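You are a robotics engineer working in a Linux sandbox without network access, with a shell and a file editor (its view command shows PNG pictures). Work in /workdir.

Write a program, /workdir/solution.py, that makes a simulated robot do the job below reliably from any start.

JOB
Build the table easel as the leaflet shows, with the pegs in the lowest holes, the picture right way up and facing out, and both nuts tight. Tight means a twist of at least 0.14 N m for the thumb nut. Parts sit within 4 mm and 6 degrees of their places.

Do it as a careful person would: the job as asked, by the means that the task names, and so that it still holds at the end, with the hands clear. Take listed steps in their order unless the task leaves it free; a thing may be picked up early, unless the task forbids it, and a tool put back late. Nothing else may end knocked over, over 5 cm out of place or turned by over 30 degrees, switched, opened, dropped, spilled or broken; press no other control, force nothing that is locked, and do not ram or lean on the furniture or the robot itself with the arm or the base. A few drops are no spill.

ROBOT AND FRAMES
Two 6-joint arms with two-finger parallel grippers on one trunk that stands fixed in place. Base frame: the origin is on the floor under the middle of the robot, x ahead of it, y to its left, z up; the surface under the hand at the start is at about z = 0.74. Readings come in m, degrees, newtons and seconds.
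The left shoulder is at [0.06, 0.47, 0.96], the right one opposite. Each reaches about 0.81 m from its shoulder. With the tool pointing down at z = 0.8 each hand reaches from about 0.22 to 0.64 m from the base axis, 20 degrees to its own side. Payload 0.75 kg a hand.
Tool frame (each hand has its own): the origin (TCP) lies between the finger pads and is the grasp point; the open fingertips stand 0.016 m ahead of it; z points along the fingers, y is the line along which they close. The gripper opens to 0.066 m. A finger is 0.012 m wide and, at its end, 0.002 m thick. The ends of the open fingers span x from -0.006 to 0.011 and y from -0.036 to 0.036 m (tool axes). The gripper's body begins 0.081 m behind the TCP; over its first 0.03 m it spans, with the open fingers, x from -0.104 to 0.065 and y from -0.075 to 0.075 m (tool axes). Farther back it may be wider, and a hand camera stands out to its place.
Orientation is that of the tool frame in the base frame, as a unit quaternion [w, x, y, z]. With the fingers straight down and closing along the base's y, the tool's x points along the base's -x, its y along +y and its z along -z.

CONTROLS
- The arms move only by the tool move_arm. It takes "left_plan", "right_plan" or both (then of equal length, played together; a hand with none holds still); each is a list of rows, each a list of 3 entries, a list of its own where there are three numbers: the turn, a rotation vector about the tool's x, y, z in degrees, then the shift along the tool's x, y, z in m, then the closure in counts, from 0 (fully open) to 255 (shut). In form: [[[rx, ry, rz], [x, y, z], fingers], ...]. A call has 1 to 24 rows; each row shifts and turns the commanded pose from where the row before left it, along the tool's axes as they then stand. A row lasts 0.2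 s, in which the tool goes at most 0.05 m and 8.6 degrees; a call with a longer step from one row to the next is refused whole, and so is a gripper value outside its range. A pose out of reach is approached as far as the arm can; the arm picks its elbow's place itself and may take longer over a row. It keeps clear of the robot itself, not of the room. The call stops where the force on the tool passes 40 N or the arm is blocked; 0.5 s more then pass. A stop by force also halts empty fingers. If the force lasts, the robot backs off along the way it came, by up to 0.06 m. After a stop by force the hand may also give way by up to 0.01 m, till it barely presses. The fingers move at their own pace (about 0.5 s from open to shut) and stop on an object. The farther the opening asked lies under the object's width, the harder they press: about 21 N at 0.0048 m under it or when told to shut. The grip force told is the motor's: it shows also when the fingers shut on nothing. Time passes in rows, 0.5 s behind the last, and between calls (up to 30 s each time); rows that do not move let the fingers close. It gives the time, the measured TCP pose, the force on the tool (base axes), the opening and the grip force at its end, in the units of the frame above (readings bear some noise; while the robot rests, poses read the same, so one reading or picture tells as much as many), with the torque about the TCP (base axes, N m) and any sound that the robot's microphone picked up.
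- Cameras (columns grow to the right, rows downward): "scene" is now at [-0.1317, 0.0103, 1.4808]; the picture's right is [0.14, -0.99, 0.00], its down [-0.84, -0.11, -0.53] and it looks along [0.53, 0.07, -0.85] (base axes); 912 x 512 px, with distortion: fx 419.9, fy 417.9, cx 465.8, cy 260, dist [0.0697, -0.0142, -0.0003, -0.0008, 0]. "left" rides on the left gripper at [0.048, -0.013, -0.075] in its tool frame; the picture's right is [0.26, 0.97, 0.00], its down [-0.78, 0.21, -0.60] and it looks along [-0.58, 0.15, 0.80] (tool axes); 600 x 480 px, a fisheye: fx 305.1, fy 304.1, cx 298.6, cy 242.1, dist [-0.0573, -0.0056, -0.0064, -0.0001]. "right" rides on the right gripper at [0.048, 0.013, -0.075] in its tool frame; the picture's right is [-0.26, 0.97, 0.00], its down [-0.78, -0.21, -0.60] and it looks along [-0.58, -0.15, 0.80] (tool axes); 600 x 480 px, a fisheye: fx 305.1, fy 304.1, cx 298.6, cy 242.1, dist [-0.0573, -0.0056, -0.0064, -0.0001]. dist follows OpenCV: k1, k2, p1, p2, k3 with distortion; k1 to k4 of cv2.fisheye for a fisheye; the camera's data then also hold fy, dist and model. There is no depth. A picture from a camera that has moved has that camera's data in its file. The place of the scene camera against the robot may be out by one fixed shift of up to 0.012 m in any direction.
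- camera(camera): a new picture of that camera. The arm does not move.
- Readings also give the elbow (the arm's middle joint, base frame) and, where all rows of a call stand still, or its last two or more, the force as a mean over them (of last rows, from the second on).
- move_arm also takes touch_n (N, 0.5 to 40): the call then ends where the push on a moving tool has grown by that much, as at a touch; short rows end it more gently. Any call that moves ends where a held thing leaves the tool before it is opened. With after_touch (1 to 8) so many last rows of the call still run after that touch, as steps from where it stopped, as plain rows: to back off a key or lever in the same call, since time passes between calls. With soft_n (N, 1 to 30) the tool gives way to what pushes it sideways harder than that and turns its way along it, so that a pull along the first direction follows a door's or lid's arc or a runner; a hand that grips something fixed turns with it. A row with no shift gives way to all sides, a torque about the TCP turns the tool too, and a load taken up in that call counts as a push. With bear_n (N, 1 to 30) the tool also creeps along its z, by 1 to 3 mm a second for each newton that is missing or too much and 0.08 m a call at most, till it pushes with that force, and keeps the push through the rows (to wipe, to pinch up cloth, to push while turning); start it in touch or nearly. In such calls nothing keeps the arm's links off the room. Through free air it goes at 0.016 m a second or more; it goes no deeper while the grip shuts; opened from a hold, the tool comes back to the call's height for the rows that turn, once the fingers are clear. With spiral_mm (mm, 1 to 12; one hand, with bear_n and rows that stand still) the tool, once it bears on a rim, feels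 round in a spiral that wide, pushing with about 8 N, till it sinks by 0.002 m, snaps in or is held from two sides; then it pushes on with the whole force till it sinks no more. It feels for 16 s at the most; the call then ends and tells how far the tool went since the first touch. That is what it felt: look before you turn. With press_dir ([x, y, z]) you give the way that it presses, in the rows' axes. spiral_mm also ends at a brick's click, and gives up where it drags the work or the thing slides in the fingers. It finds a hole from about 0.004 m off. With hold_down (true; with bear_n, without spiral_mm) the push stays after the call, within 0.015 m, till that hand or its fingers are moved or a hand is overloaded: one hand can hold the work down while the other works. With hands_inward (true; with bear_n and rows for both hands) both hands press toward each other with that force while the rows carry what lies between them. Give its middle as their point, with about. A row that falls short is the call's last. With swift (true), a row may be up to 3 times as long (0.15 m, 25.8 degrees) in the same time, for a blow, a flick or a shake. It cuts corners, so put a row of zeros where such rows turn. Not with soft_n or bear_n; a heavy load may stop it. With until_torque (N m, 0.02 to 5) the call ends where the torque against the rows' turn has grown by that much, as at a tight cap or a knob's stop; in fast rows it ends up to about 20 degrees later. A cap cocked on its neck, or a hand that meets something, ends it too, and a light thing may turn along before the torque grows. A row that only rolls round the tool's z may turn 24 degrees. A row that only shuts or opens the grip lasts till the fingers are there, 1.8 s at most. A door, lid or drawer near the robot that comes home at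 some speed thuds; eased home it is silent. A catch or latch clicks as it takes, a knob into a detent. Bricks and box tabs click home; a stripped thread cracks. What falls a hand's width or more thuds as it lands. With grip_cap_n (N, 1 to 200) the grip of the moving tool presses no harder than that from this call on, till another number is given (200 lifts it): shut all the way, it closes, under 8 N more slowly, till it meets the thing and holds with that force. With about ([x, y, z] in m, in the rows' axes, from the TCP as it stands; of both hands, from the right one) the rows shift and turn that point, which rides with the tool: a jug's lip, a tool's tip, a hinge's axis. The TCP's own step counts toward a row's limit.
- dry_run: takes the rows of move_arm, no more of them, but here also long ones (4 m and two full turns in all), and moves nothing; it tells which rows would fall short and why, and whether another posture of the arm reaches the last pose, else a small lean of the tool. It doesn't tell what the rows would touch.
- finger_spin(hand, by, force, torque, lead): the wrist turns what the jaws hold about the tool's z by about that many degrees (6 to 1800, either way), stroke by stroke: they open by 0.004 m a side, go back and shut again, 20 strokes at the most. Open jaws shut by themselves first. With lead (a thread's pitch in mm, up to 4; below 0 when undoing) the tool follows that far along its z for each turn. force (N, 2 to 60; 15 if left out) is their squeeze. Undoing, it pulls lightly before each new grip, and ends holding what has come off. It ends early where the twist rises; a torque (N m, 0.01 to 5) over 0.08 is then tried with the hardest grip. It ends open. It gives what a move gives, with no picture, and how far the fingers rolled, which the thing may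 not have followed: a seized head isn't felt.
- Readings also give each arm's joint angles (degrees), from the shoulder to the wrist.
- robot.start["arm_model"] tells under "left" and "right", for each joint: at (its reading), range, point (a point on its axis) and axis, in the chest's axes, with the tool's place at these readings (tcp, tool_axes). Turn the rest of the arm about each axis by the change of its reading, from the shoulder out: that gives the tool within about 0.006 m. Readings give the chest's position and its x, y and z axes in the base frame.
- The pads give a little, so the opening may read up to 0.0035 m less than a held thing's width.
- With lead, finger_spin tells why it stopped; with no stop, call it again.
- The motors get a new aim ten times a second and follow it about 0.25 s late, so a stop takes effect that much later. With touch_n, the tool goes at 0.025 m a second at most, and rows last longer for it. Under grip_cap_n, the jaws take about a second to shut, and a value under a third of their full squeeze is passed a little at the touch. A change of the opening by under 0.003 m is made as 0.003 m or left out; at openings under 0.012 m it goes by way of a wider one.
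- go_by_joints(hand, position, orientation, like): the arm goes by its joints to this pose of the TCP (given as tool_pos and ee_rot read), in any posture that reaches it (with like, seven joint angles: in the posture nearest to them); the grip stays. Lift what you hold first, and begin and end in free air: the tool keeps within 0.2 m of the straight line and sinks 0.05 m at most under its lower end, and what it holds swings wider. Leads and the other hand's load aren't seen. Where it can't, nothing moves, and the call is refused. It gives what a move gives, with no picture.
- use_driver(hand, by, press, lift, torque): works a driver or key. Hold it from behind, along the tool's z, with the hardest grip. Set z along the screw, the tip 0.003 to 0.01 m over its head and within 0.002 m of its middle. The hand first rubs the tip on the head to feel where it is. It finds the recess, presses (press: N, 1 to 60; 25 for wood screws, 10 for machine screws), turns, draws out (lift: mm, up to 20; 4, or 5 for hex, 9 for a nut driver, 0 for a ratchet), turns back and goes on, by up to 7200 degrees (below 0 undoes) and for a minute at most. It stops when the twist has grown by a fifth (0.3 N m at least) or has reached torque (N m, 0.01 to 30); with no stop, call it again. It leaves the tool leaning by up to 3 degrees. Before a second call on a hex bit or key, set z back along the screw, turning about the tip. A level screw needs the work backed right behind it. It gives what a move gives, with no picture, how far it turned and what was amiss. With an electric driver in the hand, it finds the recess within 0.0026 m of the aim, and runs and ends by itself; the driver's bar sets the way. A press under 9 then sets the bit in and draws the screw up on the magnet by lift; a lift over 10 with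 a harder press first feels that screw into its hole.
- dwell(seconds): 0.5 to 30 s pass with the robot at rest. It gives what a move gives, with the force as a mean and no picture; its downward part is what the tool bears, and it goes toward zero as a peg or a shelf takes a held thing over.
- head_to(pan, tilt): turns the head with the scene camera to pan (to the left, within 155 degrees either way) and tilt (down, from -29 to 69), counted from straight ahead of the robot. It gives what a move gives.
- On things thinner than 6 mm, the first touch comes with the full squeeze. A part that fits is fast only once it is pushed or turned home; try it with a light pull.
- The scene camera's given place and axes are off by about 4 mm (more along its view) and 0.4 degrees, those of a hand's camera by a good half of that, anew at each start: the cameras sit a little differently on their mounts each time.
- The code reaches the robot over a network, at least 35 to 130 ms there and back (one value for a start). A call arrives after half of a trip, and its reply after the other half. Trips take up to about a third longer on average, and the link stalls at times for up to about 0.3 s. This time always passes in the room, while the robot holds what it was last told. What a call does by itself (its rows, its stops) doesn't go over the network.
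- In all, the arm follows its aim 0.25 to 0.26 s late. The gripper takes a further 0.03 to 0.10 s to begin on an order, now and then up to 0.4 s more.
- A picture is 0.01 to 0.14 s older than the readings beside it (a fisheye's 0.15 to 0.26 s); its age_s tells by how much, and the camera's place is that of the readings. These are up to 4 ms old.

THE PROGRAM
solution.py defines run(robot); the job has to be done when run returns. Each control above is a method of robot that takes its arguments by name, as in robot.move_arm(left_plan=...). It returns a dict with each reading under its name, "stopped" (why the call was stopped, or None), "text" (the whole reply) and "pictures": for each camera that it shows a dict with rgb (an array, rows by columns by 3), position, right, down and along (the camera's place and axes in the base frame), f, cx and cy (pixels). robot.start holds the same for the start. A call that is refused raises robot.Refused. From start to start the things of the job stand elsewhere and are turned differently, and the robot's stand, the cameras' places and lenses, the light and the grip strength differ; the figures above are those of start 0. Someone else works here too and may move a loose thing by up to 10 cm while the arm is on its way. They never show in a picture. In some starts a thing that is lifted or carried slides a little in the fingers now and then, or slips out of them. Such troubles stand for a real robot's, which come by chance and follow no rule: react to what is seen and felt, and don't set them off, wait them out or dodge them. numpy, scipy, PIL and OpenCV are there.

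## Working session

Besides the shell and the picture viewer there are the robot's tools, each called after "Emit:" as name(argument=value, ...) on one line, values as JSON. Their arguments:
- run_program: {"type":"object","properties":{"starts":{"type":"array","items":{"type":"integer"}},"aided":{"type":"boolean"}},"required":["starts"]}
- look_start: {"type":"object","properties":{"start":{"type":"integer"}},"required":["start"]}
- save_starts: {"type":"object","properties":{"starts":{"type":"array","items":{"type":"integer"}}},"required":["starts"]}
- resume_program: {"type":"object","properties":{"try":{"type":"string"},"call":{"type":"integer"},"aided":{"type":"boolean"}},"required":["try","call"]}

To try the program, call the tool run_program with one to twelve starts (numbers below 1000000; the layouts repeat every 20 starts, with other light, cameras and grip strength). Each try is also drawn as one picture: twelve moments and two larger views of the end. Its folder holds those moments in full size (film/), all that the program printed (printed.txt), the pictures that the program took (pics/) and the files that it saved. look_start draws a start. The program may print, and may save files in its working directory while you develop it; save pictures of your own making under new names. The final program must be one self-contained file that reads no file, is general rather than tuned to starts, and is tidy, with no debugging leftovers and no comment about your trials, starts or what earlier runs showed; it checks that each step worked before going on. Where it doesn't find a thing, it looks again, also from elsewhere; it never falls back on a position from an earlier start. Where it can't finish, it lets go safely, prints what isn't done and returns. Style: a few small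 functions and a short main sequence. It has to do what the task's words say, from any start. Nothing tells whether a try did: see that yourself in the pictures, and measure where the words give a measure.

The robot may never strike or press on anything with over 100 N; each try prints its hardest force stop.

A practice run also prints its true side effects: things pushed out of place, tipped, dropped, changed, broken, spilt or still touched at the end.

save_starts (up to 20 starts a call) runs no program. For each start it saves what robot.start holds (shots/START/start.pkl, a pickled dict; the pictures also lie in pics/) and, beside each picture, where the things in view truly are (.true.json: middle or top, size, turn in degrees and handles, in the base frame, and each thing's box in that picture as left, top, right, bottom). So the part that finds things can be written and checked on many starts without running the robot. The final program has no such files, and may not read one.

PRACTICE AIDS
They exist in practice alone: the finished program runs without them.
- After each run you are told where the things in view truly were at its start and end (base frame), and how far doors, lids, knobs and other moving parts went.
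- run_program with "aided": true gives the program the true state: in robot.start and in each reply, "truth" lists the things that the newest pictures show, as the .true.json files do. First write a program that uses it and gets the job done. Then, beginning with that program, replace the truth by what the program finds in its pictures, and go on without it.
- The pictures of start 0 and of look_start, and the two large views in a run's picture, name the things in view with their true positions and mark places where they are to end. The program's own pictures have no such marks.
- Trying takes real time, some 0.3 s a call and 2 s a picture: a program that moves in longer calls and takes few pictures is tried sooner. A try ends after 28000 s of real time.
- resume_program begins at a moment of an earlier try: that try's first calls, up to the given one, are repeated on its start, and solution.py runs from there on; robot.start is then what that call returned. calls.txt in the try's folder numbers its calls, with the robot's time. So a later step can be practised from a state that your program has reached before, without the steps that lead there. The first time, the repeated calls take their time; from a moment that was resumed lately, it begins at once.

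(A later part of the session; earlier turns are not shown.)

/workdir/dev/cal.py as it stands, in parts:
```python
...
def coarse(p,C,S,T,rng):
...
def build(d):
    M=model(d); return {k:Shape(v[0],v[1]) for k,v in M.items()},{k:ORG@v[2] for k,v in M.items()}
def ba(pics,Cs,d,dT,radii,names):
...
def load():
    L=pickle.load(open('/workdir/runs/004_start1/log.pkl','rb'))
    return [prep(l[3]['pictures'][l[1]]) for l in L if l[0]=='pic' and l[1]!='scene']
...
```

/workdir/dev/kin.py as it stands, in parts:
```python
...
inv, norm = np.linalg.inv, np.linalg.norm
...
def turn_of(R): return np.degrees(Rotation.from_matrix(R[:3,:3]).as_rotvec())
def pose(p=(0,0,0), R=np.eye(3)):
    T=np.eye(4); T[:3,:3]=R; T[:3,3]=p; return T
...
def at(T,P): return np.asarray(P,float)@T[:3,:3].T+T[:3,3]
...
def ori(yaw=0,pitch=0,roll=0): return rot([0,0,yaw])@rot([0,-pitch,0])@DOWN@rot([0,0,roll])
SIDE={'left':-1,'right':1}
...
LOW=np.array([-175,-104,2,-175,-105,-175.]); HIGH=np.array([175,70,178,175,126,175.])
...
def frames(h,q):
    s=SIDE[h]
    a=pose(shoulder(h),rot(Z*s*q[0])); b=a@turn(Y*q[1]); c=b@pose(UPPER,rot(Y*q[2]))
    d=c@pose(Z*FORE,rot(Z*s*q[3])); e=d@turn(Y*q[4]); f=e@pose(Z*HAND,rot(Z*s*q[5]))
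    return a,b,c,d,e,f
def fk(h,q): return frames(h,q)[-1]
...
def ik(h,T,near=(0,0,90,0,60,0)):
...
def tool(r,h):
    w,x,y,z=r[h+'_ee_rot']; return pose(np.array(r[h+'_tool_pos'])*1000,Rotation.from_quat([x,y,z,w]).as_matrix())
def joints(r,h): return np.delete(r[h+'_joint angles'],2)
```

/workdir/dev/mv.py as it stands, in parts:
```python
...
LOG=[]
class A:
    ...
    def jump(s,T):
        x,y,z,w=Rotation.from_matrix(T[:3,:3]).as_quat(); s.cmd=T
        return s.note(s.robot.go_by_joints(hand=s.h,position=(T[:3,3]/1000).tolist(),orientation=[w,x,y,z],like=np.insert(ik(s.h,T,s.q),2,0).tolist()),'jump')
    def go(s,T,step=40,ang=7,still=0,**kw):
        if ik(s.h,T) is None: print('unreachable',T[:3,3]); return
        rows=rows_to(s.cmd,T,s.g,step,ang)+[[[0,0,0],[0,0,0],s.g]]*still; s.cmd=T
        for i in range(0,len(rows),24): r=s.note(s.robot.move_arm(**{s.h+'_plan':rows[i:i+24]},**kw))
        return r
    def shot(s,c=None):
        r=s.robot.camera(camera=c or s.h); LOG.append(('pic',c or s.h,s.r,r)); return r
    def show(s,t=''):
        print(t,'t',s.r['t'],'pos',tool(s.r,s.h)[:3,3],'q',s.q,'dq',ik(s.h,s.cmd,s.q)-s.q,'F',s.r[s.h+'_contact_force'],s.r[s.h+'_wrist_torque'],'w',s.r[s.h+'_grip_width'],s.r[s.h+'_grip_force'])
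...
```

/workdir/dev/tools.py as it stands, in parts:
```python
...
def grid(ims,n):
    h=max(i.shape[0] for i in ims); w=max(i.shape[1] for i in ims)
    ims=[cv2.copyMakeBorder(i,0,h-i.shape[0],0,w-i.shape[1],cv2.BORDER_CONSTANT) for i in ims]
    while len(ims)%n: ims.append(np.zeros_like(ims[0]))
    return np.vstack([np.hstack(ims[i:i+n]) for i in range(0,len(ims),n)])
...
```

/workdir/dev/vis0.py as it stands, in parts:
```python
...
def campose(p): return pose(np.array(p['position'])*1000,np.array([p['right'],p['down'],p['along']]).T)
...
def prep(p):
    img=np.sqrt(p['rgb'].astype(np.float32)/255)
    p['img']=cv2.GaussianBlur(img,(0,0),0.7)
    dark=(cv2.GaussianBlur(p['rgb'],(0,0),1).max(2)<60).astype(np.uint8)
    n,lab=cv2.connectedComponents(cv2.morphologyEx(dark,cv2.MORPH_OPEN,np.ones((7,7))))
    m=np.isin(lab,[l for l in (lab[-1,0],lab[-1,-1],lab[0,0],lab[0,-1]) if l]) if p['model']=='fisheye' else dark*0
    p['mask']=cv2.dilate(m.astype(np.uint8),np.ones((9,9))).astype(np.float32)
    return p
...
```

View /workdir/v/a.png

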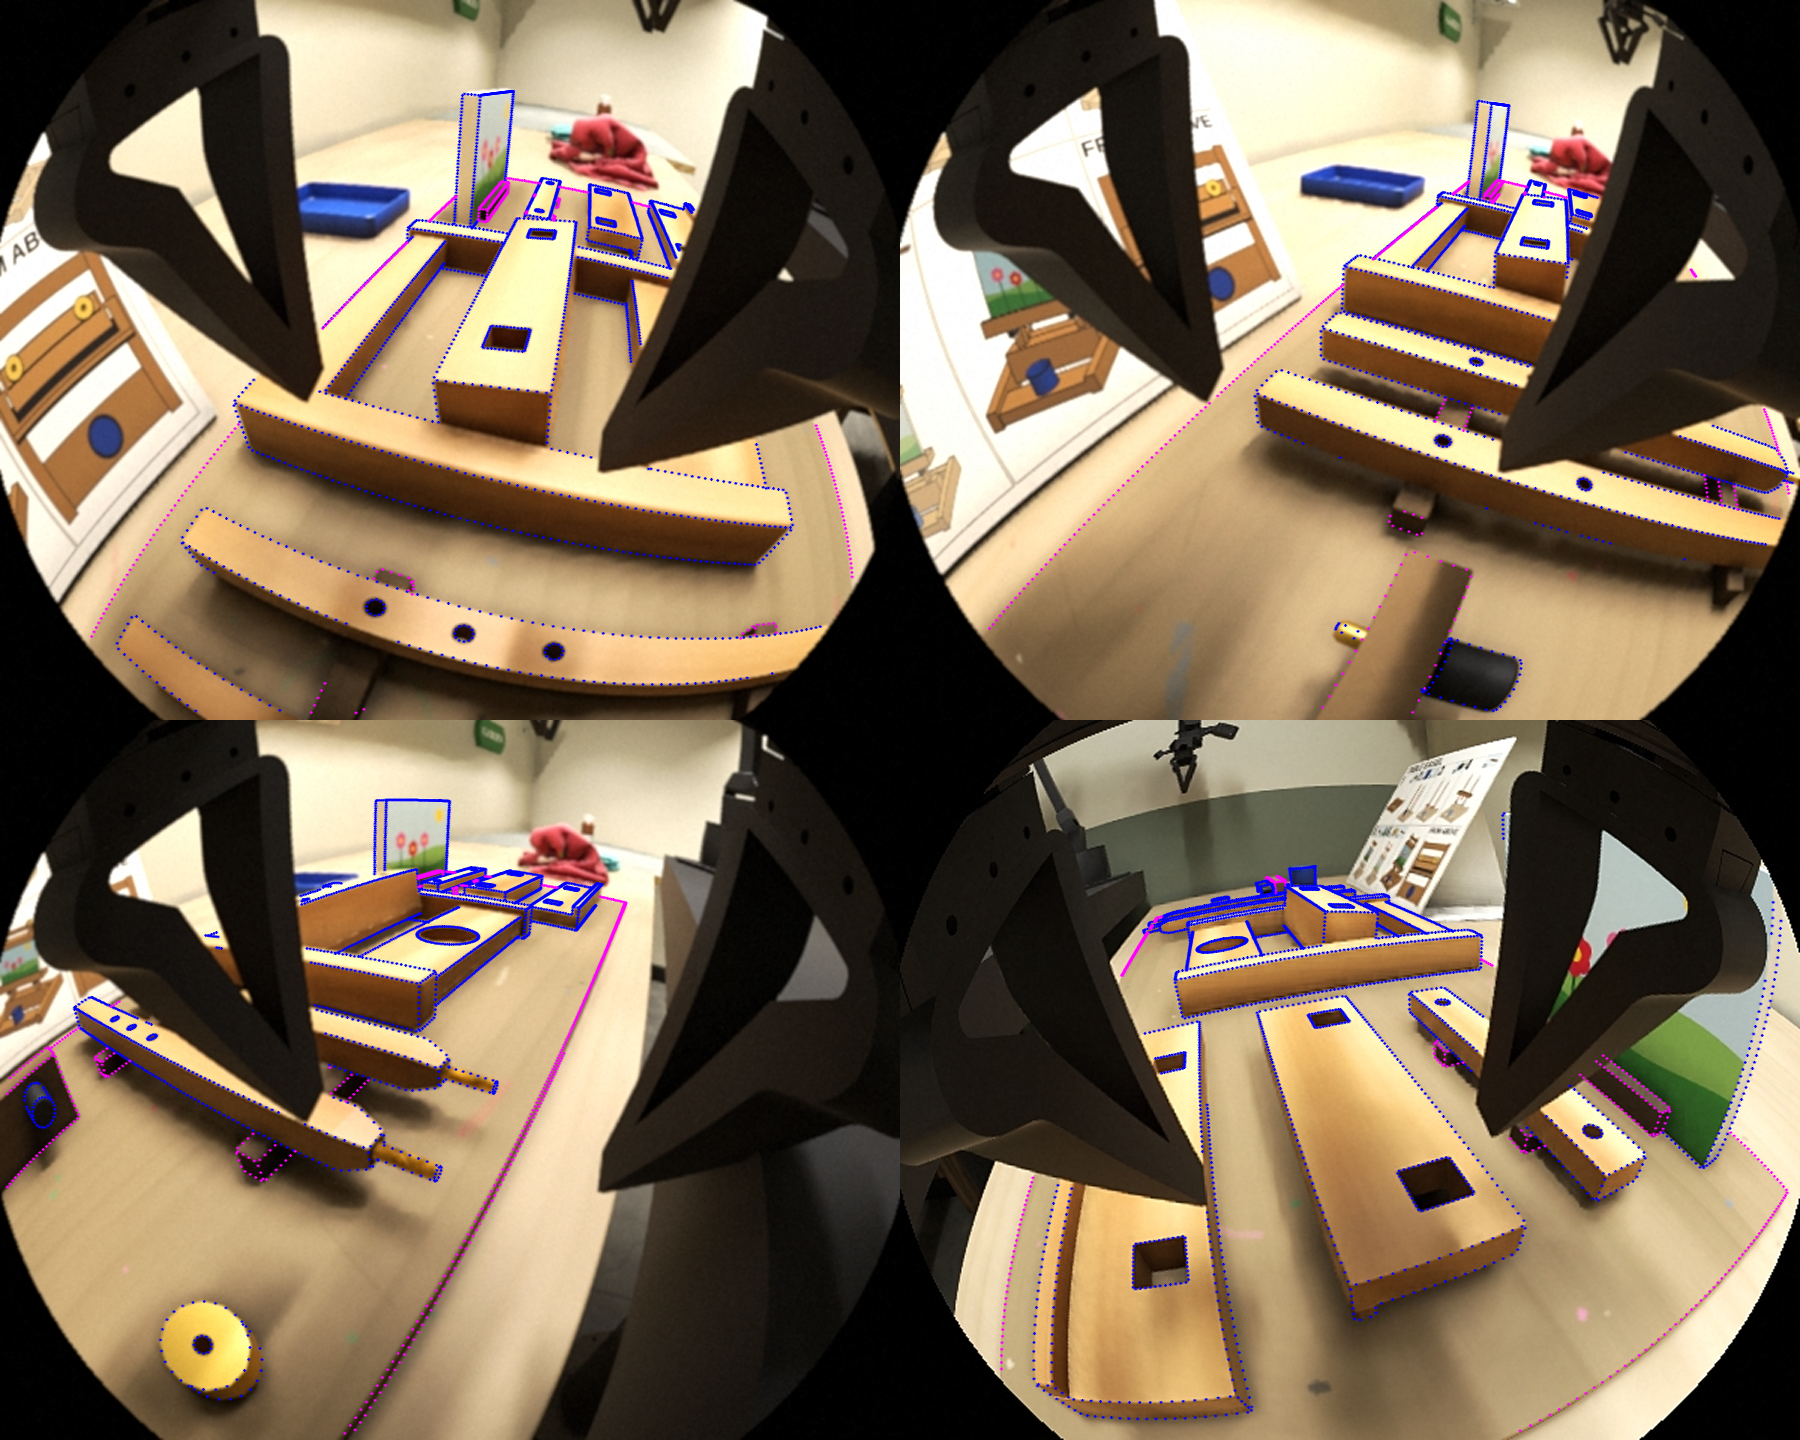

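```bash
cd /workdir/dev; cat > cal3.py <<'EOF'
from cal import *
import io,contextlib
for gam,sel in ((0.5,0),(1,0),(1.5,0),(2.2,0)):
    pics=load(); Cs,d,dT=pickle.load(open('cal2.pkl','rb')); d['pr2']=2.5
    for p in pics: p['img']=cv2.GaussianBlur((p['rgb'].astype(np.float32)/255)**gam,(0,0),0.7)
    with contextlib.redirect_stdout(io.StringIO()) as f: S,T=ba(pics,Cs,d,dT,[3,2,2,2,2],list(d))
    print(gam,f.getvalue().split('\n')[-2]); print(' '.join('%s=%.2f'%kv for kv in d.items()))
    pickle.dump((Cs,d,dT),open(f'cal_{gam}.pkl','wb'))
EOF
time python3 cal3.py
```

```text
0.5 2 0.28655627369880676 51211
rw=90.15 rh=28.49 fx0=-110.36 fx1=-50.03 fz0=1.89 fz1=20.34 px=-80.14 pr=23.09 bx=16.31 bz=51.18 bw=20.08 bd=45.74 lean=7.63 ms=15.95 my=60.16 mx=0.17 rx0=85.59 rx1=110.60 rz0=5.01 rz1=22.56 ul=250.38 ut=238.99 uw=4.54 sr=2.45 h1=66.73 hs=25.04 hr=2.59 lt=15.86 lh=10.34 ls=17.13 llw=6.63 ly=60.07 ct=13.48 ch=8.49 cs=17.00 clw=6.12 cy=60.12 hy=60.13 hh=3.83 r1x=60.46 r2x=-80.00 rrw=5.98 rry=44.50 rrh=10.90 phx0=37.20 phx1=53.31 phy=49.49 phh=39.39 kx0=108.78 kx1=116.93 ky=59.88 kh=13.33 hrx=14.18 hry=35.10 hrw=5.71 pk=18.02 pkr=7.58 pr2=2.42 nz=5.07 nr=14.07 nh=2.84 nc=8.55 potr=22.79 potr0=19.89 bt=8.84
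1 2 0.25132617354393005 51504
rw=90.23 rh=28.71 fx0=-110.31 fx1=-50.08 fz0=1.47 fz1=20.52 px=-80.15 pr=23.19 bx=16.31 bz=51.30 bw=20.07 bd=45.66 lean=7.85 ms=16.33 my=60.20 mx=0.10 rx0=85.51 rx1=110.37 rz0=5.03 rz1=23.00 ul=250.36 ut=238.65 uw=4.68 sr=2.69 h1=66.73 hs=25.05 hr=2.86 lt=15.85 lh=10.34 ls=17.23 llw=6.57 ly=60.07 ct=13.47 ch=8.49 cs=17.17 clw=6.16 cy=60.12 hy=60.13 hh=3.99 r1x=60.31 r2x=-80.09 rrw=5.93 rry=44.63 rrh=11.29 phx0=37.10 phx1=53.19 phy=49.58 phh=39.69 kx0=108.72 kx1=116.65 ky=59.91 kh=13.57 hrx=14.24 hry=35.09 hrw=5.73 pk=17.85 pkr=7.55 pr2=1.73 nz=5.05 nr=14.01 nh=3.02 nc=8.43 potr=22.99 potr0=20.34 bt=9.25
1.5 2 0.22331319749355316 51216
rw=90.29 rh=28.87 fx0=-110.29 fx1=-50.14 fz0=1.04 fz1=20.64 px=-80.18 pr=23.28 bx=16.31 bz=51.38 bw=20.07 bd=45.58 lean=8.00 ms=16.60 my=60.23 mx=0.08 rx0=85.55 rx1=110.24 rz0=4.85 rz1=23.22 ul=250.39 ut=238.50 uw=4.77 sr=2.79 h1=66.75 hs=25.05 hr=3.03 lt=15.85 lh=10.34 ls=17.33 llw=6.53 ly=60.08 ct=13.42 ch=8.50 cs=17.31 clw=6.13 cy=60.12 hy=60.13 hh=4.11 r1x=60.23 r2x=-80.16 rrw=5.90 rry=44.71 rrh=11.51 phx0=37.03 phx1=53.09 phy=49.62 phh=39.94 kx0=108.64 kx1=116.35 ky=59.98 kh=13.78 hrx=14.30 hry=35.11 hrw=5.76 pk=17.76 pkr=7.52 pr2=1.87 nz=5.08 nr=13.97 nh=3.15 nc=8.22 potr=23.14 potr0=20.76 bt=9.95
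2.2 2 0.20434363186359406 49973
rw=90.35 rh=29.00 fx0=-110.23 fx1=-50.20 fz0=0.48 fz1=20.75 px=-80.19 pr=23.37 bx=16.32 bz=51.45 bw=20.05 bd=45.48 lean=8.08 ms=16.86 my=60.24 mx=0.07 rx0=85.64 rx1=110.11 rz0=4.48 rz1=23.38 ul=250.39 ut=238.37 uw=4.83 sr=2.87 h1=66.75 hs=25.06 hr=3.19 lt=15.86 lh=10.33 ls=17.43 llw=6.47 ly=60.09 ct=13.37 ch=8.50 cs=17.46 clw=6.08 cy=60.12 hy=60.14 hh=4.22 r1x=60.18 r2x=-80.25 rrw=5.90 rry=44.76 rrh=11.71 phx0=36.98 phx1=53.00 phy=49.59 phh=40.13 kx0=108.53 kx1=116.03 ky=60.05 kh=14.00 hrx=14.37 hry=35.03 hrw=5.83 pk=17.59 pkr=7.56 pr2=1.57 nz=5.15 nr=13.92 nh=3.27 nc=8.12 potr=23.32 potr0=21.14 bt=10.73
real	0m30.174s
user	0m55.692s
sys	0m0.450s
```

```bash
cd /workdir/dev; cat > kcal.py <<'EOF'
from vis0 import *
from scipy.optimize import least_squares
np.set_printoptions(precision=2,suppress=True,linewidth=200)
L=pickle.load(open('/workdir/runs/004_start1/log.pkl','rb')); Cs=pickle.load(open('cal_2.2.pkl','rb'))[0]
D=[]; k=0
for i,l in enumerate(L):
    if l[0]=='pic' and l[1]!='scene':
        h=l[1]; r=L[i-1][3]; p=l[3]['pictures'][h]; M=inv(tool(pickle.load(open('/workdir/shots/1/start.pkl','rb')),h))
        D.append((h,r,campose(p),Cs[k])); k+=1
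for h in SIDE:
    d=[x for x in D if x[0]==h]
    Ms=[inv(tool(r,h))@Cr for _,r,Cr,C in d]; M=pose(np.mean([m[:3,3] for m in Ms],0),Rotation.from_matrix([m[:3,:3] for m in Ms]).mean().as_matrix())
    print(h,M[:3,3],turn_of(M),np.std([m[:3,3] for m in Ms],0))
    Q=[ik(h,Cr@inv(M),joints(r,h)) for _,r,Cr,C in d]
    for q,(_,r,Cr,C) in zip(Q,d):
        qt=ik(h,C@inv(M),q); print(q,'  ',qt-q,'  ',q-joints(r,h))
EOF
python3 kcal.py
```

```text
left [ 48.07 -13.1  -75.21] [-31.16 -23.97  72.39] [0.51 0.49 0.36]
[ 52.75  56.69  15.66  -0.07 107.39  38.03]    [ 0.92 -3.43  8.2  -2.77 -4.06 -1.39]    [ 0.05 -0.21  0.36 -0.07 -0.21  0.03]
[52.51 47.95 51.5  -6.17 75.08 38.22]    [ 0.98  0.47 -0.64 -2.63  0.75 -1.41]    [ 0.01 -0.15  0.3  -0.07 -0.32  0.02]
[47.71 41.38 70.65 -6.2  61.79 35.02]    [ 1.31  0.91 -1.08 -3.04  0.5  -1.01]    [ 0.01 -0.02  0.25  0.   -0.21  0.02]
[ 40.34  35.6   80.73  17.38  52.29 -53.84]    [ 0.96  0.68 -0.08 -3.1  -1.03 -0.8 ]    [ 0.04  0.1  -0.17  0.08  0.09  0.06]
[ 30.05  16.39 113.16  46.8   40.22 -89.25]    [ 1.57  1.83 -1.79 -4.17 -0.45 -0.19]    [ 0.05 -0.11  0.26  0.4  -0.18 -0.15]
[63.03 33.59 79.04 -7.28 59.44 41.14]    [ 0.62 -0.02  1.19 -2.88 -1.29 -2.09]    [ 0.03  0.09 -0.26 -0.08  0.14  0.14]
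[ 75.5   33.91  81.76 -33.71  63.14  95.57]    [ 0.45  0.86 -0.35 -2.06 -0.03 -2.31]    [ 0.1   0.01  0.06 -0.21  0.04  0.37]
[43.16 11.74 99.32 -0.48 69.8  47.97]    [ 2.03  0.6   0.74 -3.53 -1.29 -0.25]    [-0.14 -0.16  0.12  0.12  0.   -0.03]
[ 55.31  12.88 122.78  -0.37  43.45  60.45]    [ 0.79  0.73 -0.41 -3.07  0.16 -1.06]    [ 0.21 -0.02  0.18 -0.07 -0.15  0.15]
[ 55.04   5.93 137.68  19.64  19.14 -37.86]    [ 0.88  1.24 -0.11 -2.81 -0.98 -1.31]    [ 0.14  0.03 -0.02 -0.16 -0.06  0.34]
[ 26.62  28.59  97.74  22.72  42.1  -64.02]    [ 1.2  -0.15  1.24 -2.52 -1.38 -1.45]    [ 0.12  0.09 -0.16  0.02  0.1   0.08]
[35.04 29.61 93.87  0.2  55.99 39.85]    [ 0.94  0.51  0.27 -2.91 -0.62 -1.26]    [ 0.04  0.01  0.07 -0.1   0.09  0.15]
[ 21.53  17.49 112.43   0.09  51.33  26.12]    [ 1.73  1.05 -0.61 -3.26  0.09 -0.27]    [-0.07 -0.11  0.23 -0.01 -0.07  0.02]
[ 34.69   4.03 138.77 -53.44  23.37  87.46]    [ 0.67  1.41 -1.03 -1.69  0.83 -1.52]    [ 0.09 -0.07  0.17 -0.54 -0.03  0.36]
[ 16.29   7.95 124.85  13.26  42.22 -68.3 ]    [ 0.78  0.53  0.46 -2.53 -1.47 -1.14]    [ 0.09 -0.05  0.05  0.06  0.02  0.1 ]
[ 15.06  -1.36 156.64  80.45   9.27 -99.28]    [ 1.19  1.76 -0.74  3.5  -0.55 -8.97]    [ 0.06 -0.06  0.14  0.65 -0.03 -0.18]
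[  6.34   7.98 121.53   5.26  35.36 -12.88]    [-1.45 -0.52  0.59  3.72 -1.35 -8.11]    [-0.06  0.08 -0.17 -0.04  0.06  0.12]
right [ 48.32  12.22 -74.69] [-25.7  -33.32 100.74] [0.29 0.35 0.33]
[49.36 44.8  41.21  0.06 93.9  29.62]    [ 2.53 -0.76  1.54 -6.54 -2.02  0.37]    [-0.04 -0.1   0.21 -0.04 -0.1   0.02]
[ 36.67  34.44  84.45  18.09  49.03 -53.67]    [ 3.19  0.18 -0.95 -7.93 -0.44  3.44]    [-0.03 -0.06  0.25  0.29 -0.27 -0.27]
[ 28.83   0.06 118.45   0.53  61.75  28.07]    [ 3.91  0.49 -0.03 -6.79 -2.32 -0.04]    [-0.07 -0.04  0.05 -0.07 -0.05  0.07]
[ 27.43  11.47 121.68   0.63  45.99  26.8 ]    [ 3.37 -2.32  0.51 -6.96  0.5   1.61]    [-0.07  0.17 -0.02 -0.07 -0.21 -0.  ]
[ 45.45  -2.12 147.76 -47.01  24.01  87.62]    [ 2.32  0.79 -1.03 -3.36  0.05 -1.32]    [ 0.05 -0.02  0.06 -0.41 -0.09  0.32]
[  -0.39    1.23  148.69   48.45   34.92 -121.73]    [ 3.97 -1.24  1.3  -4.94 -3.03  2.07]    [-0.09 -0.07  0.09  0.05  0.12 -0.13]
[  -0.4    12.24  131.37   42.39   39.49 -114.54]    [ 2.83 -1.65  2.47 -5.43 -2.52 -0.29]    [ 0.    0.04  0.07  0.09 -0.01 -0.04]
[ 26.09  13.79 119.93 -11.2   32.47  34.79]    [ 2.35 -0.57  1.31 -6.4  -2.17 -1.3 ]    [-0.01 -0.01 -0.07 -0.1   0.07  0.19]
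[  -4.29   17.04  113.59   33.56   51.83 -105.82]    [ 2.8  -0.87  1.25 -5.98 -2.44  0.45]    [-0.09 -0.06 -0.01 -0.04  0.13 -0.02]
[ -10.93    9.49  107.16   28.04   68.33 -102.53]    [ 3.47  0.13  1.72 -5.74 -3.66 -0.04]    [-0.03 -0.11  0.06  0.04  0.13  0.07]
[ 18.42  26.21  77.07   0.87  76.16 -61.7 ]    [ 0.91 -2.45  3.76 -4.63 -3.18 -1.39]    [ 0.12  0.01  0.07 -0.03 -0.04  0.2 ]
```

```bash
cd /workdir; cat > dev/x4.py <<'EOF'
def run(robot):
    L,R=A(robot,'left'),A(robot,'right')
    rng=np.random.default_rng(1)
    park={'left':pose((300,480,1000),ori()),'right':pose((300,-480,1000),ori())}
    for a in (L,R): a.jump(park[a.h])
    for a in (L,R):
        s=-SIDE[a.h]; n=0; q=a.q
        while n<42:
            tgt=np.array([rng.uniform(330,480),-50+s*rng.uniform(-60,230),770])
            Rr=ori(-s*rng.uniform(-30,110),rng.uniform(0,45),rng.uniform(-40,40))
            T=pose(tgt-Rr[:,2]*rng.uniform(90,280),Rr); qn=ik(a.h,T,q)
            if qn is None or T[2,3]<(860 if T[1,3]>-130 else 920) or qn[2]<35 or (qn<LOW+15).any() or (qn>HIGH-15).any() or qn[4]<20 or T[0,3]<260: continue
            n+=1
            if n%6==0:
                for sg in (1,-1):
                    a.go(pose((0,0,20))@fk(a.h,qn+sg*np.array([4,-1,-1,8,-3,8]))); a.go(T,still=2); a.shot()
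            else: a.go(T,still=2); a.shot()
            q=qn
        a.go(park[a.h])
    LOG.append(('mark',0,0,0))
    L.go(pose((380,30,1000),ori(-40,50)))
    for g in (0,60,120,180,220,255):
        L.g=g; L.go(L.cmd,still=4); L.show(); L.shot()
    L.g=0; L.go(pose((380,120,950),ori(-90,0)))
    R.go(pose((380,-130,960),ori(90,50)),still=2)
    for yaw in (-90,-135,-180,-45,0,45):
        L.go(pose((380,120,950),ori(yaw,0)),still=2); R.shot(); LOG.append(('other',0,0,L.r))
    pickle.dump(LOG,open('log.pkl','wb'))
EOF
cat dev/kin.py dev/mv.py dev/x4.py > solution.py
```

```text
(no output)
```

Emit:
run_program(starts=[1])

```text
start 1: the program ran to its end; ended at 323 s after 257 calls; force stops 0; side effects: none; picture: runs/006_start1/film.png
truly, at the start (base frame, m): easel upright middle [0.378, 0.115, 0.769], turned -90.0 degrees; ledge peg middle [0.428, 0.293, 0.777], turned -90.0 degrees; easel upright middle [0.378, 0.165, 0.769], turned -90.0 degrees; ledge peg middle [0.428, 0.237, 0.777], turned -90.0 degrees; canvas ledge middle [0.293, -0.315, 0.761], turned -90.0 degrees; flower canvas middle [0.514, -0.315, 0.812], turned -90.0 degrees; canvas clamp bar middle [0.377, -0.315, 0.762], turned -90.0 degrees; easel head rail middle [0.449, -0.315, 0.764], turned -90.0 degrees; blue dipper pot middle [0.494, 0.347, 0.772], turned -179.0 degrees; thumb nut middle [0.269, 0.249, 0.756], turned 131.0 degrees; thumb nut middle [0.345, 0.314, 0.756], turned -112.0 degrees; easel base middle [0.419, -0.05, 0.776], turned -90.0 degrees; easel work board middle [0.389, -0.05, 0.764], turned -90.0 degrees; blue tray middle [0.649, -0.235, 0.752], turned -90.0 degrees; easel leaflet middle [0.682, 0.245, 0.873], turned -95.0 degrees
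truly, at the end (base frame, m): easel upright middle [0.378, 0.115, 0.769], turned -90.0 degrees; ledge peg middle [0.428, 0.293, 0.777], turned -90.0 degrees; easel upright middle [0.378, 0.165, 0.769], turned -90.0 degrees; ledge peg middle [0.428, 0.237, 0.777], turned -90.0 degrees; canvas ledge middle [0.293, -0.315, 0.761], turned -90.0 degrees; flower canvas middle [0.514, -0.315, 0.812], turned -90.0 degrees; canvas clamp bar middle [0.377, -0.315, 0.762], turned -90.0 degrees; easel head rail middle [0.449, -0.315, 0.764], turned -90.0 degrees; blue dipper pot middle [0.494, 0.347, 0.772], turned -179.0 degrees; thumb nut middle [0.269, 0.249, 0.756], turned 131.0 degrees; thumb nut middle [0.345, 0.314, 0.756], turned -112.0 degrees; easel base middle [0.419, -0.05, 0.776], turned -90.0 degrees; easel work board middle [0.389, -0.05, 0.764], turned -90.0 degrees; easel leaflet middle [0.682, 0.245, 0.873], turned -95.0 degrees; blue tray middle [0.649, -0.235, 0.752], turned -90.0 degrees
 t 291.9 pos [378.5  36.4 993.7] q [ 59.13  11.51 101.27 -37.05  25.    47.2 ] dq [ 0.18  0.26 -0.88 -1.09 -0.79  1.1 ] F [-2.6, 6.7, 1.1] [0.14, 0.09, 0.11] w 0.0659 0.2
 t 293.7 pos [378.7  34.4 995.3] q [ 59.09  11.52 101.23 -37.17  24.31  47.28] dq [ 0.22  0.25 -0.83 -0.97 -0.1   1.02] F [0.2, 0.4, 1.1] [0.16, 0.08, 0.14] w 0.0499 0.1
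 t 295.6 pos [378.6  34.7 995. ] q [ 59.16  11.54 101.22 -37.47  24.53  47.52] dq [ 0.14  0.23 -0.83 -0.67 -0.32  0.78] F [-1.2, 5.1, 0.6] [-0.2, 0.01, -0.08] w 0.035 0.1
 t 297.4 pos [379.4  34.7 995.2] q [ 59.14  11.6  101.17 -37.88  24.52  48.06] dq [ 0.17  0.17 -0.77 -0.26 -0.31  0.24] F [0.3, 0.2, 1.8] [0.14, 0.1, 0.08] w 0.019 0.1
 t 299.0 pos [378.7  34.4 994.8] q [ 59.17  11.61 101.16 -37.5   24.53  47.56] dq [ 0.13  0.16 -0.77 -0.64 -0.31  0.74] F [-0.9, 0.7, 1.6] [0.1, 0.07, 0.08] w 0.0099 0.1
 t 300.9 pos [379.4  34.7 995.1] q [ 59.23  11.6  101.3  -38.79  24.45  48.87] dq [ 0.07  0.17 -0.91  0.65 -0.23 -0.57] F [0.1, 1.2, 1.5] [0.09, 0.1, 0.12] w 0.0 26.7
```

```bash
cd /workdir/dev; sed -i 's/img=np.sqrt(p\[.rgb.\].astype(np.float32)\/255)/img=(p["rgb"].astype(np.float32)\/255)**1.8/' vis0.py; cat > k2.py <<'EOF'
from cal import *
L=pickle.load(open('/workdir/runs/006_start1/log.pkl','rb')); m=[l[0] for l in L].index('mark')
_,d,dT=pickle.load(open('cal_2.2.pkl','rb')); S,T=build(d); rng=np.random.default_rng(0)
out=[]; corr={'left':pose(),'right':pose()}; off={'left':np.array([1,.6,0,-3,-.5,-1.2]),'right':np.array([3,-.7,1,-6,-2,.3])}
import io,contextlib
for i,l in enumerate(L[:m]):
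    if l[0]=='pic':
        h=l[1]; p=prep(dict(l[3]['pictures'][h])); r=l[2]; q=ik(h,tool(r,h),joints(r,h))
        C=fk(h,q+off[h])@inv(fk(h,q))@campose(p)
        Cs=[coarse(p,C,S,T,rng)]
        with contextlib.redirect_stdout(io.StringIO()) as f: ba([p],Cs,dict(d),dict(dT),[6,4,3,2,2],[])
        s=f.getvalue().split('\n')[-2].split()
        out.append((h,r,campose(p),Cs[0],float(s[1]),int(s[2]),L[i-1][2]))
pickle.dump(out,open('k2.pkl','wb'))
print([(round(o[4],2),o[5]) for o in out])
ims=[l[3]['pictures'][l[1]]['rgb'][::-1,::-1,::-1] for l in L[m:] if l[0]=='pic']
cv2.imwrite('../v/a.png',grid(ims,3))
EOF
export OMP_NUM_THREADS=1 OPENBLAS_NUM_THREADS=1; time python3 k2.py
```

```text
[(0.23, 1569), (0.28, 1808), (0.28, 2762), (0.19, 2662), (0.32, 2502), (0.31, 2773), (0.32, 2731), (0.22, 2623), (0.39, 3029), (0.23, 2268), (0.35, 2056), (0.38, 2530), (0.31, 2939), (0.31, 2998), (0.27, 2260), (0.29, 2701), (0.33, 1997), (0.28, 2783), (0.29, 3141), (0.31, 3168), (0.3, 3220), (0.33, 1567), (0.27, 1730), (0.26, 2102), (0.26, 2555), (0.29, 3461), (0.24, 2059), (0.26, 1967), (0.32, 1389), (0.28, 1803), (0.39, 2757), (0.25, 2364), (0.34, 3087), (0.28, 1930), (0.38, 1906), (0.28, 2113), (0.26, 1528), (0.24, 1353), (0.26, 2469), (0.23, 1155), (0.36, 2495), (0.35, 2495), (0.29, 2704), (0.24, 2952), (0.28, 2592), (0.3, 2576), (0.26, 2433), (0.26, 3325), (0.25, 3288), (0.15, 2618), (0.14, 2238), (0.15, 2139), (0.19, 2173), (0.15, 1873), (0.14, 2306), (0.15, 2305), (0.2, 2361), (0.16, 1620), (0.16, 2614), (0.16, 3481), (0.14, 2398), (0.16, 1908), (0.16, 1858), (0.14, 2078), (0.13, 2255), (0.15, 2570), (0.14, 1841), (0.17, 2132), (0.15, 1658), (0.15, 1636), (0.16, 2156), (0.17, 2569), (0.2, 2125), (0.16, 2000), (0.16, 2341), (0.13, 2750), (0.13, 2729), (0.13, 2530), (0.16, 2291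), (0.15, 2845), (0.17, 2264), (0.13, 3192), (0.14, 2799), (0.13, 2683), (0.14, 2090), (0.16, 2527), (0.15, 2865), (0.15, 2431), (0.15, 1297), (0.14, 2171), (0.14, 2166), (0.12, 2620), (0.15, 1613), (0.19, 2329), (0.14, 1963), (0.17, 2509), (0.14, 1611), (0.12, 1577)]
real	2m16.766s
user	2m6.049s
sys	0m10.284s
```

View /workdir/v/a.png

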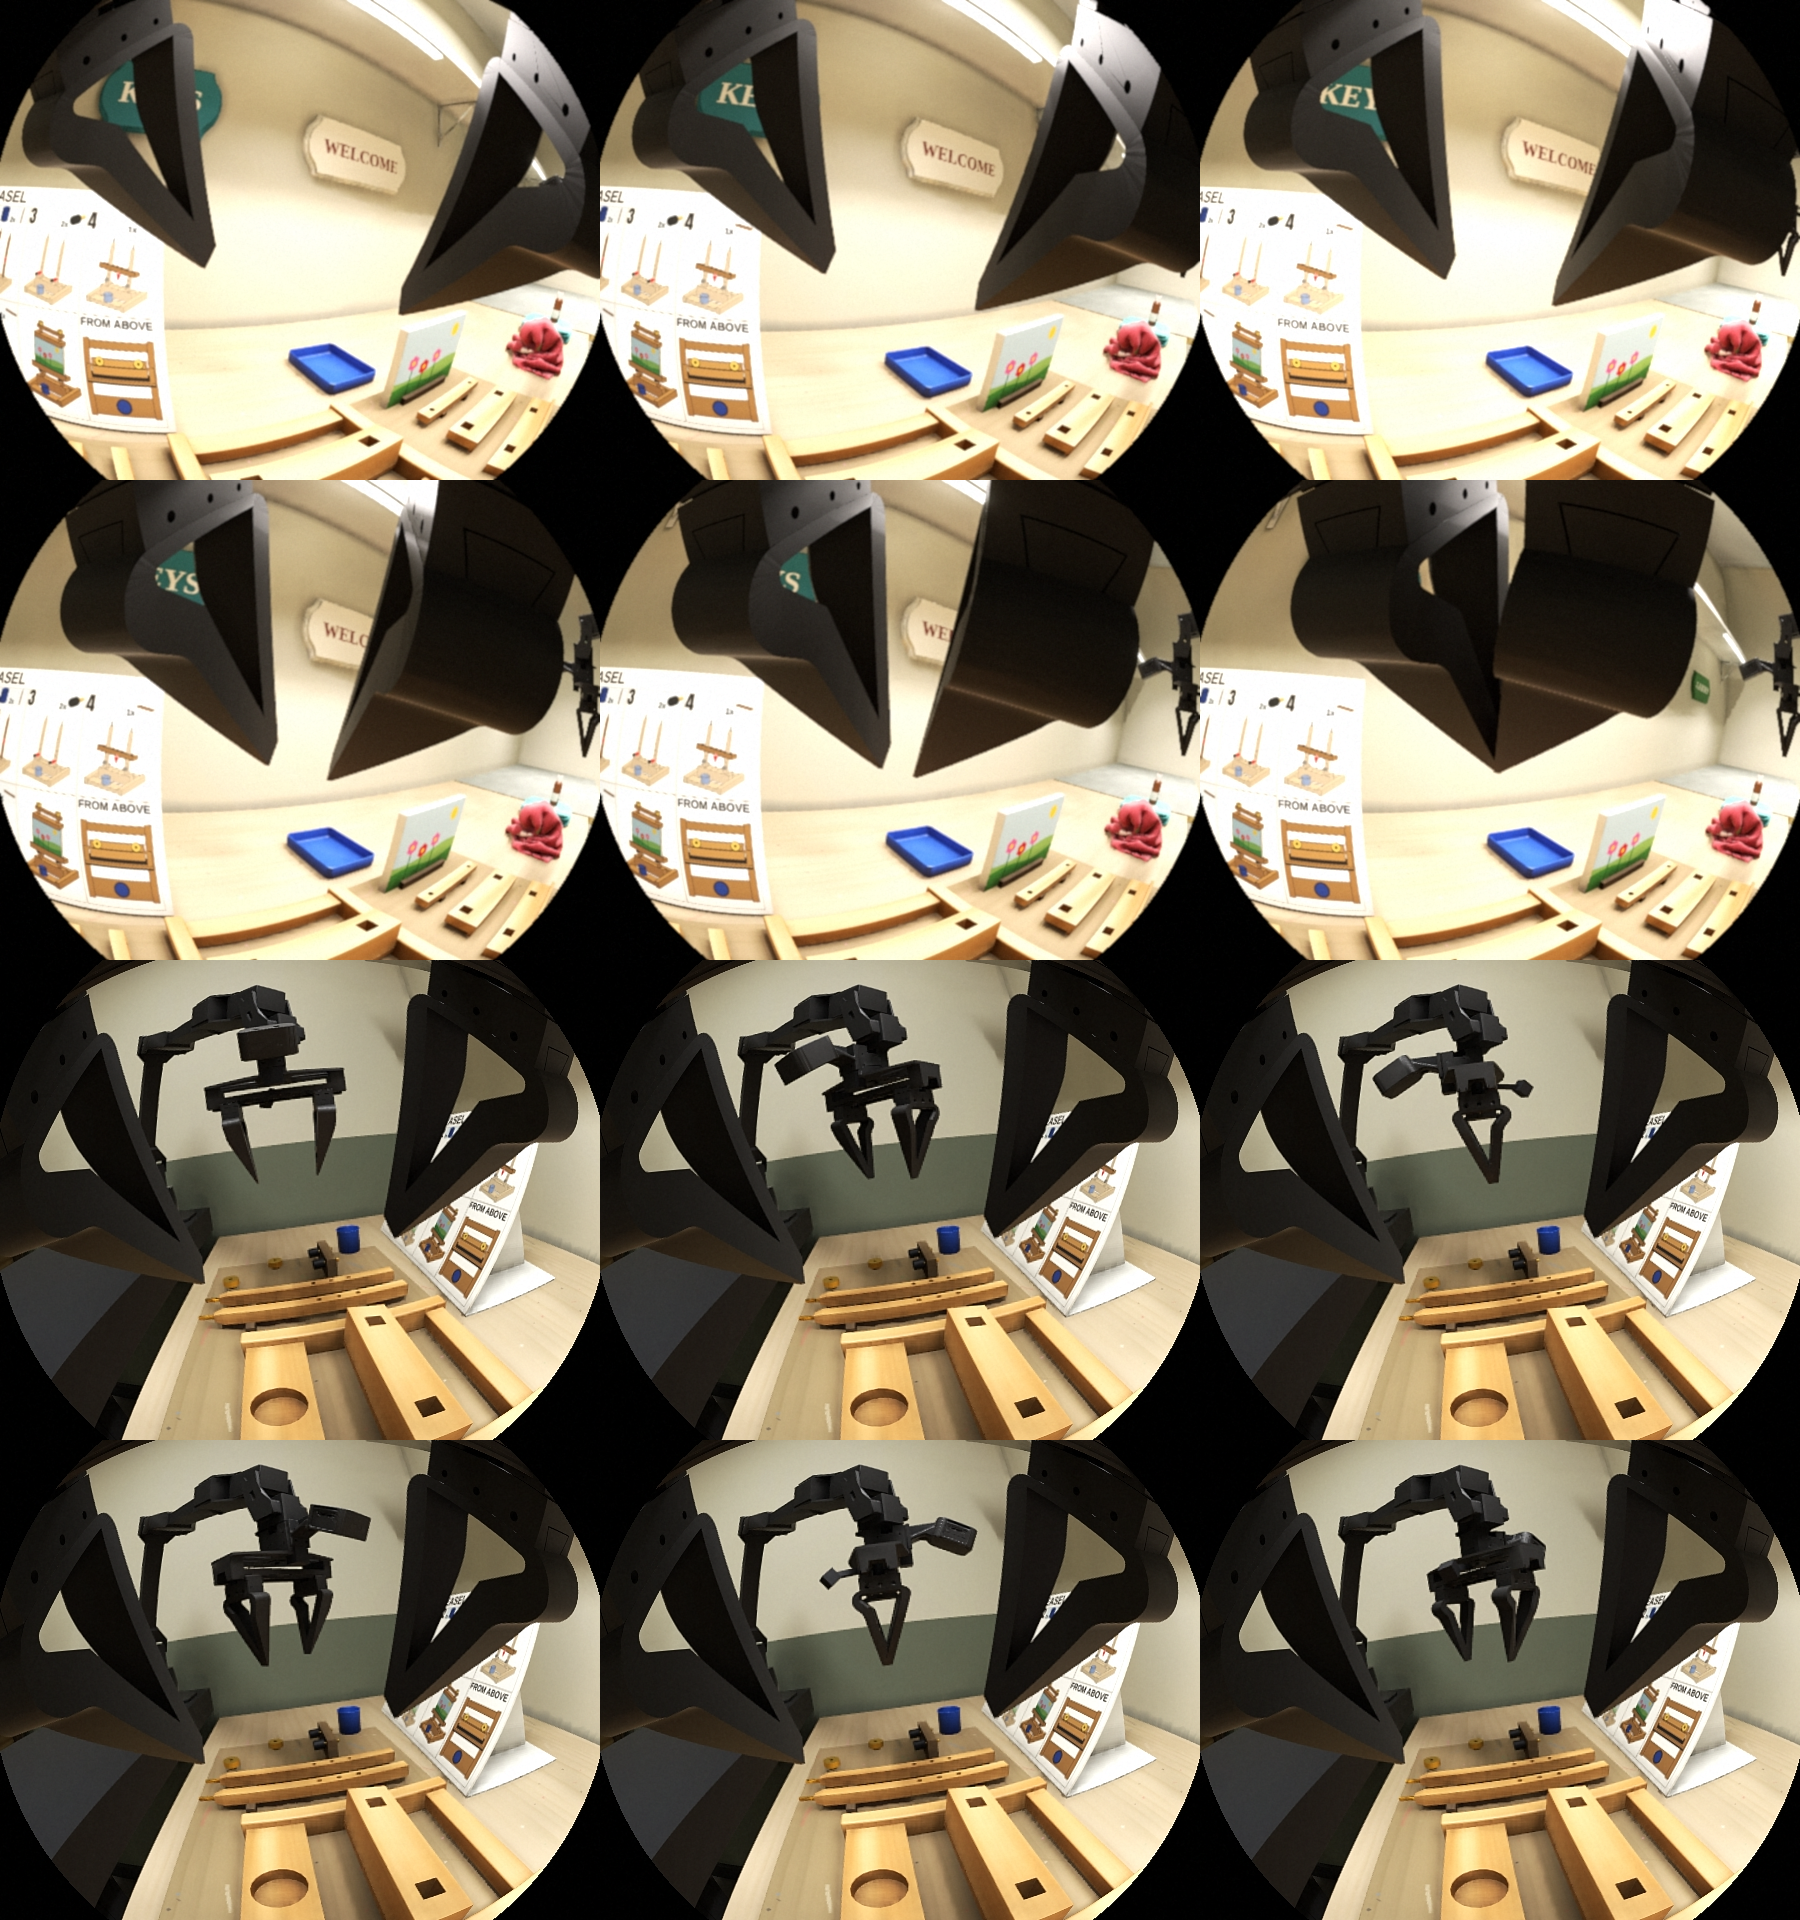

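```bash
cd /workdir/dev; cat > k3.py <<'EOF'
from vis0 import *
from scipy.optimize import least_squares
np.set_printoptions(precision=2,suppress=True,linewidth=200)
D=pickle.load(open('k2.pkl','rb'))
def grav(h,q):
    F=frames(h,q); s=SIDE[h]
    ax=np.array([T[:3,k]*g for T,k,g in zip(F,(2,1,1,2,1,2),(s,1,1,s,1,s))])
    ms=[(1,.8,at(F[1],(20,0,200))),(2,.32,at(F[2],(0,0,100))),(3,.41,at(F[3],(0,0,-50))),(5,.8,at(F[5],(-8,0,-120)))]
    return np.array([sum(m*9.81e-3*np.cross(c-F[j][:3,3],-Z)@ax[j] for k,m,c in ms if k>=j) for j in range(6)])
for h in SIDE:
    d=[x for x in D if x[0]==h]
    Ms=[inv(tool(x[1],h))@x[2] for x in d]; M=pose(np.mean([m[:3,3] for m in Ms],0),Rotation.from_matrix([m[:3,:3] for m in Ms]).mean().as_matrix())
    print(h,M[:3,3],turn_of(M),np.std([m[:3,3] for m in Ms],0))
    Q=np.array([ik(h,x[2]@inv(M),joints(x[1],h)) for x in d]); Qj=np.array([joints(x[1],h) for x in d])
    print('cam vs joints',(Q-Qj).mean(0),(Q-Qj).std(0)); print('tool vs fk(joints)',np.std([tool(x[1],h)[:3,3]-fk(h,q)[:3,3] for x,q in zip(d,Qj)],0),np.std([turn_of(inv(tool(x[1],h))@fk(h,q)) for x,q in zip(d,Qj)],0))
    print('cam vs fk(joints)',np.std([x[2][:3,3]-(fk(h,q)@M)[:3,3] for x,q in zip(d,Qj)],0),np.std([turn_of(inv(x[2])@fk(h,q)@M) for x,q in zip(d,Qj)],0))
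    Qt=np.array([ik(h,x[3]@inv(M),q) for x,q in zip(d,Q)]); Qc=np.array([ik(h,x[6],q) for x,q in zip(d,Q)]); G=np.array([grav(h,q) for q in Q])
    import matplotlib; matplotlib.use('Agg'); import matplotlib.pyplot as plt
    f,ax=plt.subplots(3,6,figsize=(18,9))
    for j in range(6):
        for a,x,n in zip(ax[:,j],(Qj[:,j],(Qc-Qj)[:,j],G[:,j]),('q','cmd-q','grav')): a.scatter(x,(Qt-Qj)[:,j],c=np.arange(len(x)),s=12); a.set_title(f'{h} J{j+1} vs {n}')
    plt.tight_layout(); plt.savefig(f'../v/{h}.png',dpi=90)
EOF
python3 k3.py
```

```text
left [ 48.01 -13.21 -75.31] [-31.17 -23.96  72.4 ] [0.43 0.43 0.27]
cam vs joints [ 0.06 -0.02  0.04 -0.02 -0.03  0.11] [0.04 0.08 0.12 0.07 0.06 0.06]
tool vs fk(joints) [0.24 0.22 0.29] [0.06 0.06 0.07]
cam vs fk(joints) [0.34 0.4  0.3 ] [0.03 0.04 0.05]Traceback (most recent call last):
  File "/workdir/dev/k3.py", line 18, in <module>
    import matplotlib; matplotlib.use('Agg'); import matplotlib.pyplot as plt
    ^^^^^^^^^^^^^^^^^
ModuleNotFoundError: No module named 'matplotlib'
```

```bash
cd /workdir/dev; cat >> tools.py <<'EOF'
def scat(x,y,t,w=300,h=220):
    im=np.full((h,w,3),255,np.uint8); x=np.array(x,float); y=np.array(y,float)
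    u=(x-x.min())/(np.ptp(x)+1e-9)*(w-50)+40; v=h-20-(y-y.min())/(np.ptp(y)+1e-9)*(h-45)
    for a,b in zip(u,v): cv2.circle(im,(int(a),int(b)),2,(200,0,0),-1)
    P=lambda s,p: cv2.putText(im,s,p,0,0.38,(0,0,0),1)
    P(t,(60,12)); P('%.1f'%y.max(),(0,28)); P('%.1f'%y.min(),(0,h-20)); P('%.1f'%x.min(),(35,h-4)); P('%.1f'%x.max(),(w-40,h-4))
    cv2.rectangle(im,(0,0),(w-1,h-1),(180,180,180)); return im
EOF
python3 - <<'EOF'
s=open('k3.py').read()
s=s[:s.index('    import matplotlib')]+'''    ims+=[scat(x[:,j],(Qt-Qj)[:,j],f'{h} J{j+1} vs {n}') for x,n in ((Qj,'q'),(Qc-Qj,'cmd-q'),(G,'grav')) for j in range(6)]
cv2.imwrite('../v/a.png',grid(ims,6))
'''
s=s.replace("D=pickle","from tools import scat,grid\nims=[]\nD=pickle")
open('k3.py','w').write(s)
EOF
python3 k3.py
```

```text
left [ 48.01 -13.21 -75.31] [-31.17 -23.96  72.4 ] [0.43 0.43 0.27]
cam vs joints [ 0.06 -0.02  0.04 -0.02 -0.03  0.11] [0.04 0.08 0.12 0.07 0.06 0.06]
tool vs fk(joints) [0.24 0.22 0.29] [0.06 0.06 0.07]
cam vs fk(joints) [0.34 0.4  0.3 ] [0.03 0.04 0.05]
right [ 48.19  12.45 -74.66] [-25.7  -33.34 100.78] [0.37 0.46 0.16]
cam vs joints [-0.03 -0.07  0.13  0.01 -0.07  0.01] [0.05 0.05 0.08 0.05 0.07 0.05]
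tool vs fk(joints) [0.29 0.22 0.32] [0.06 0.06 0.05]
cam vs fk(joints) [0.36 0.33 0.31] [0.04 0.04 0.04]
```

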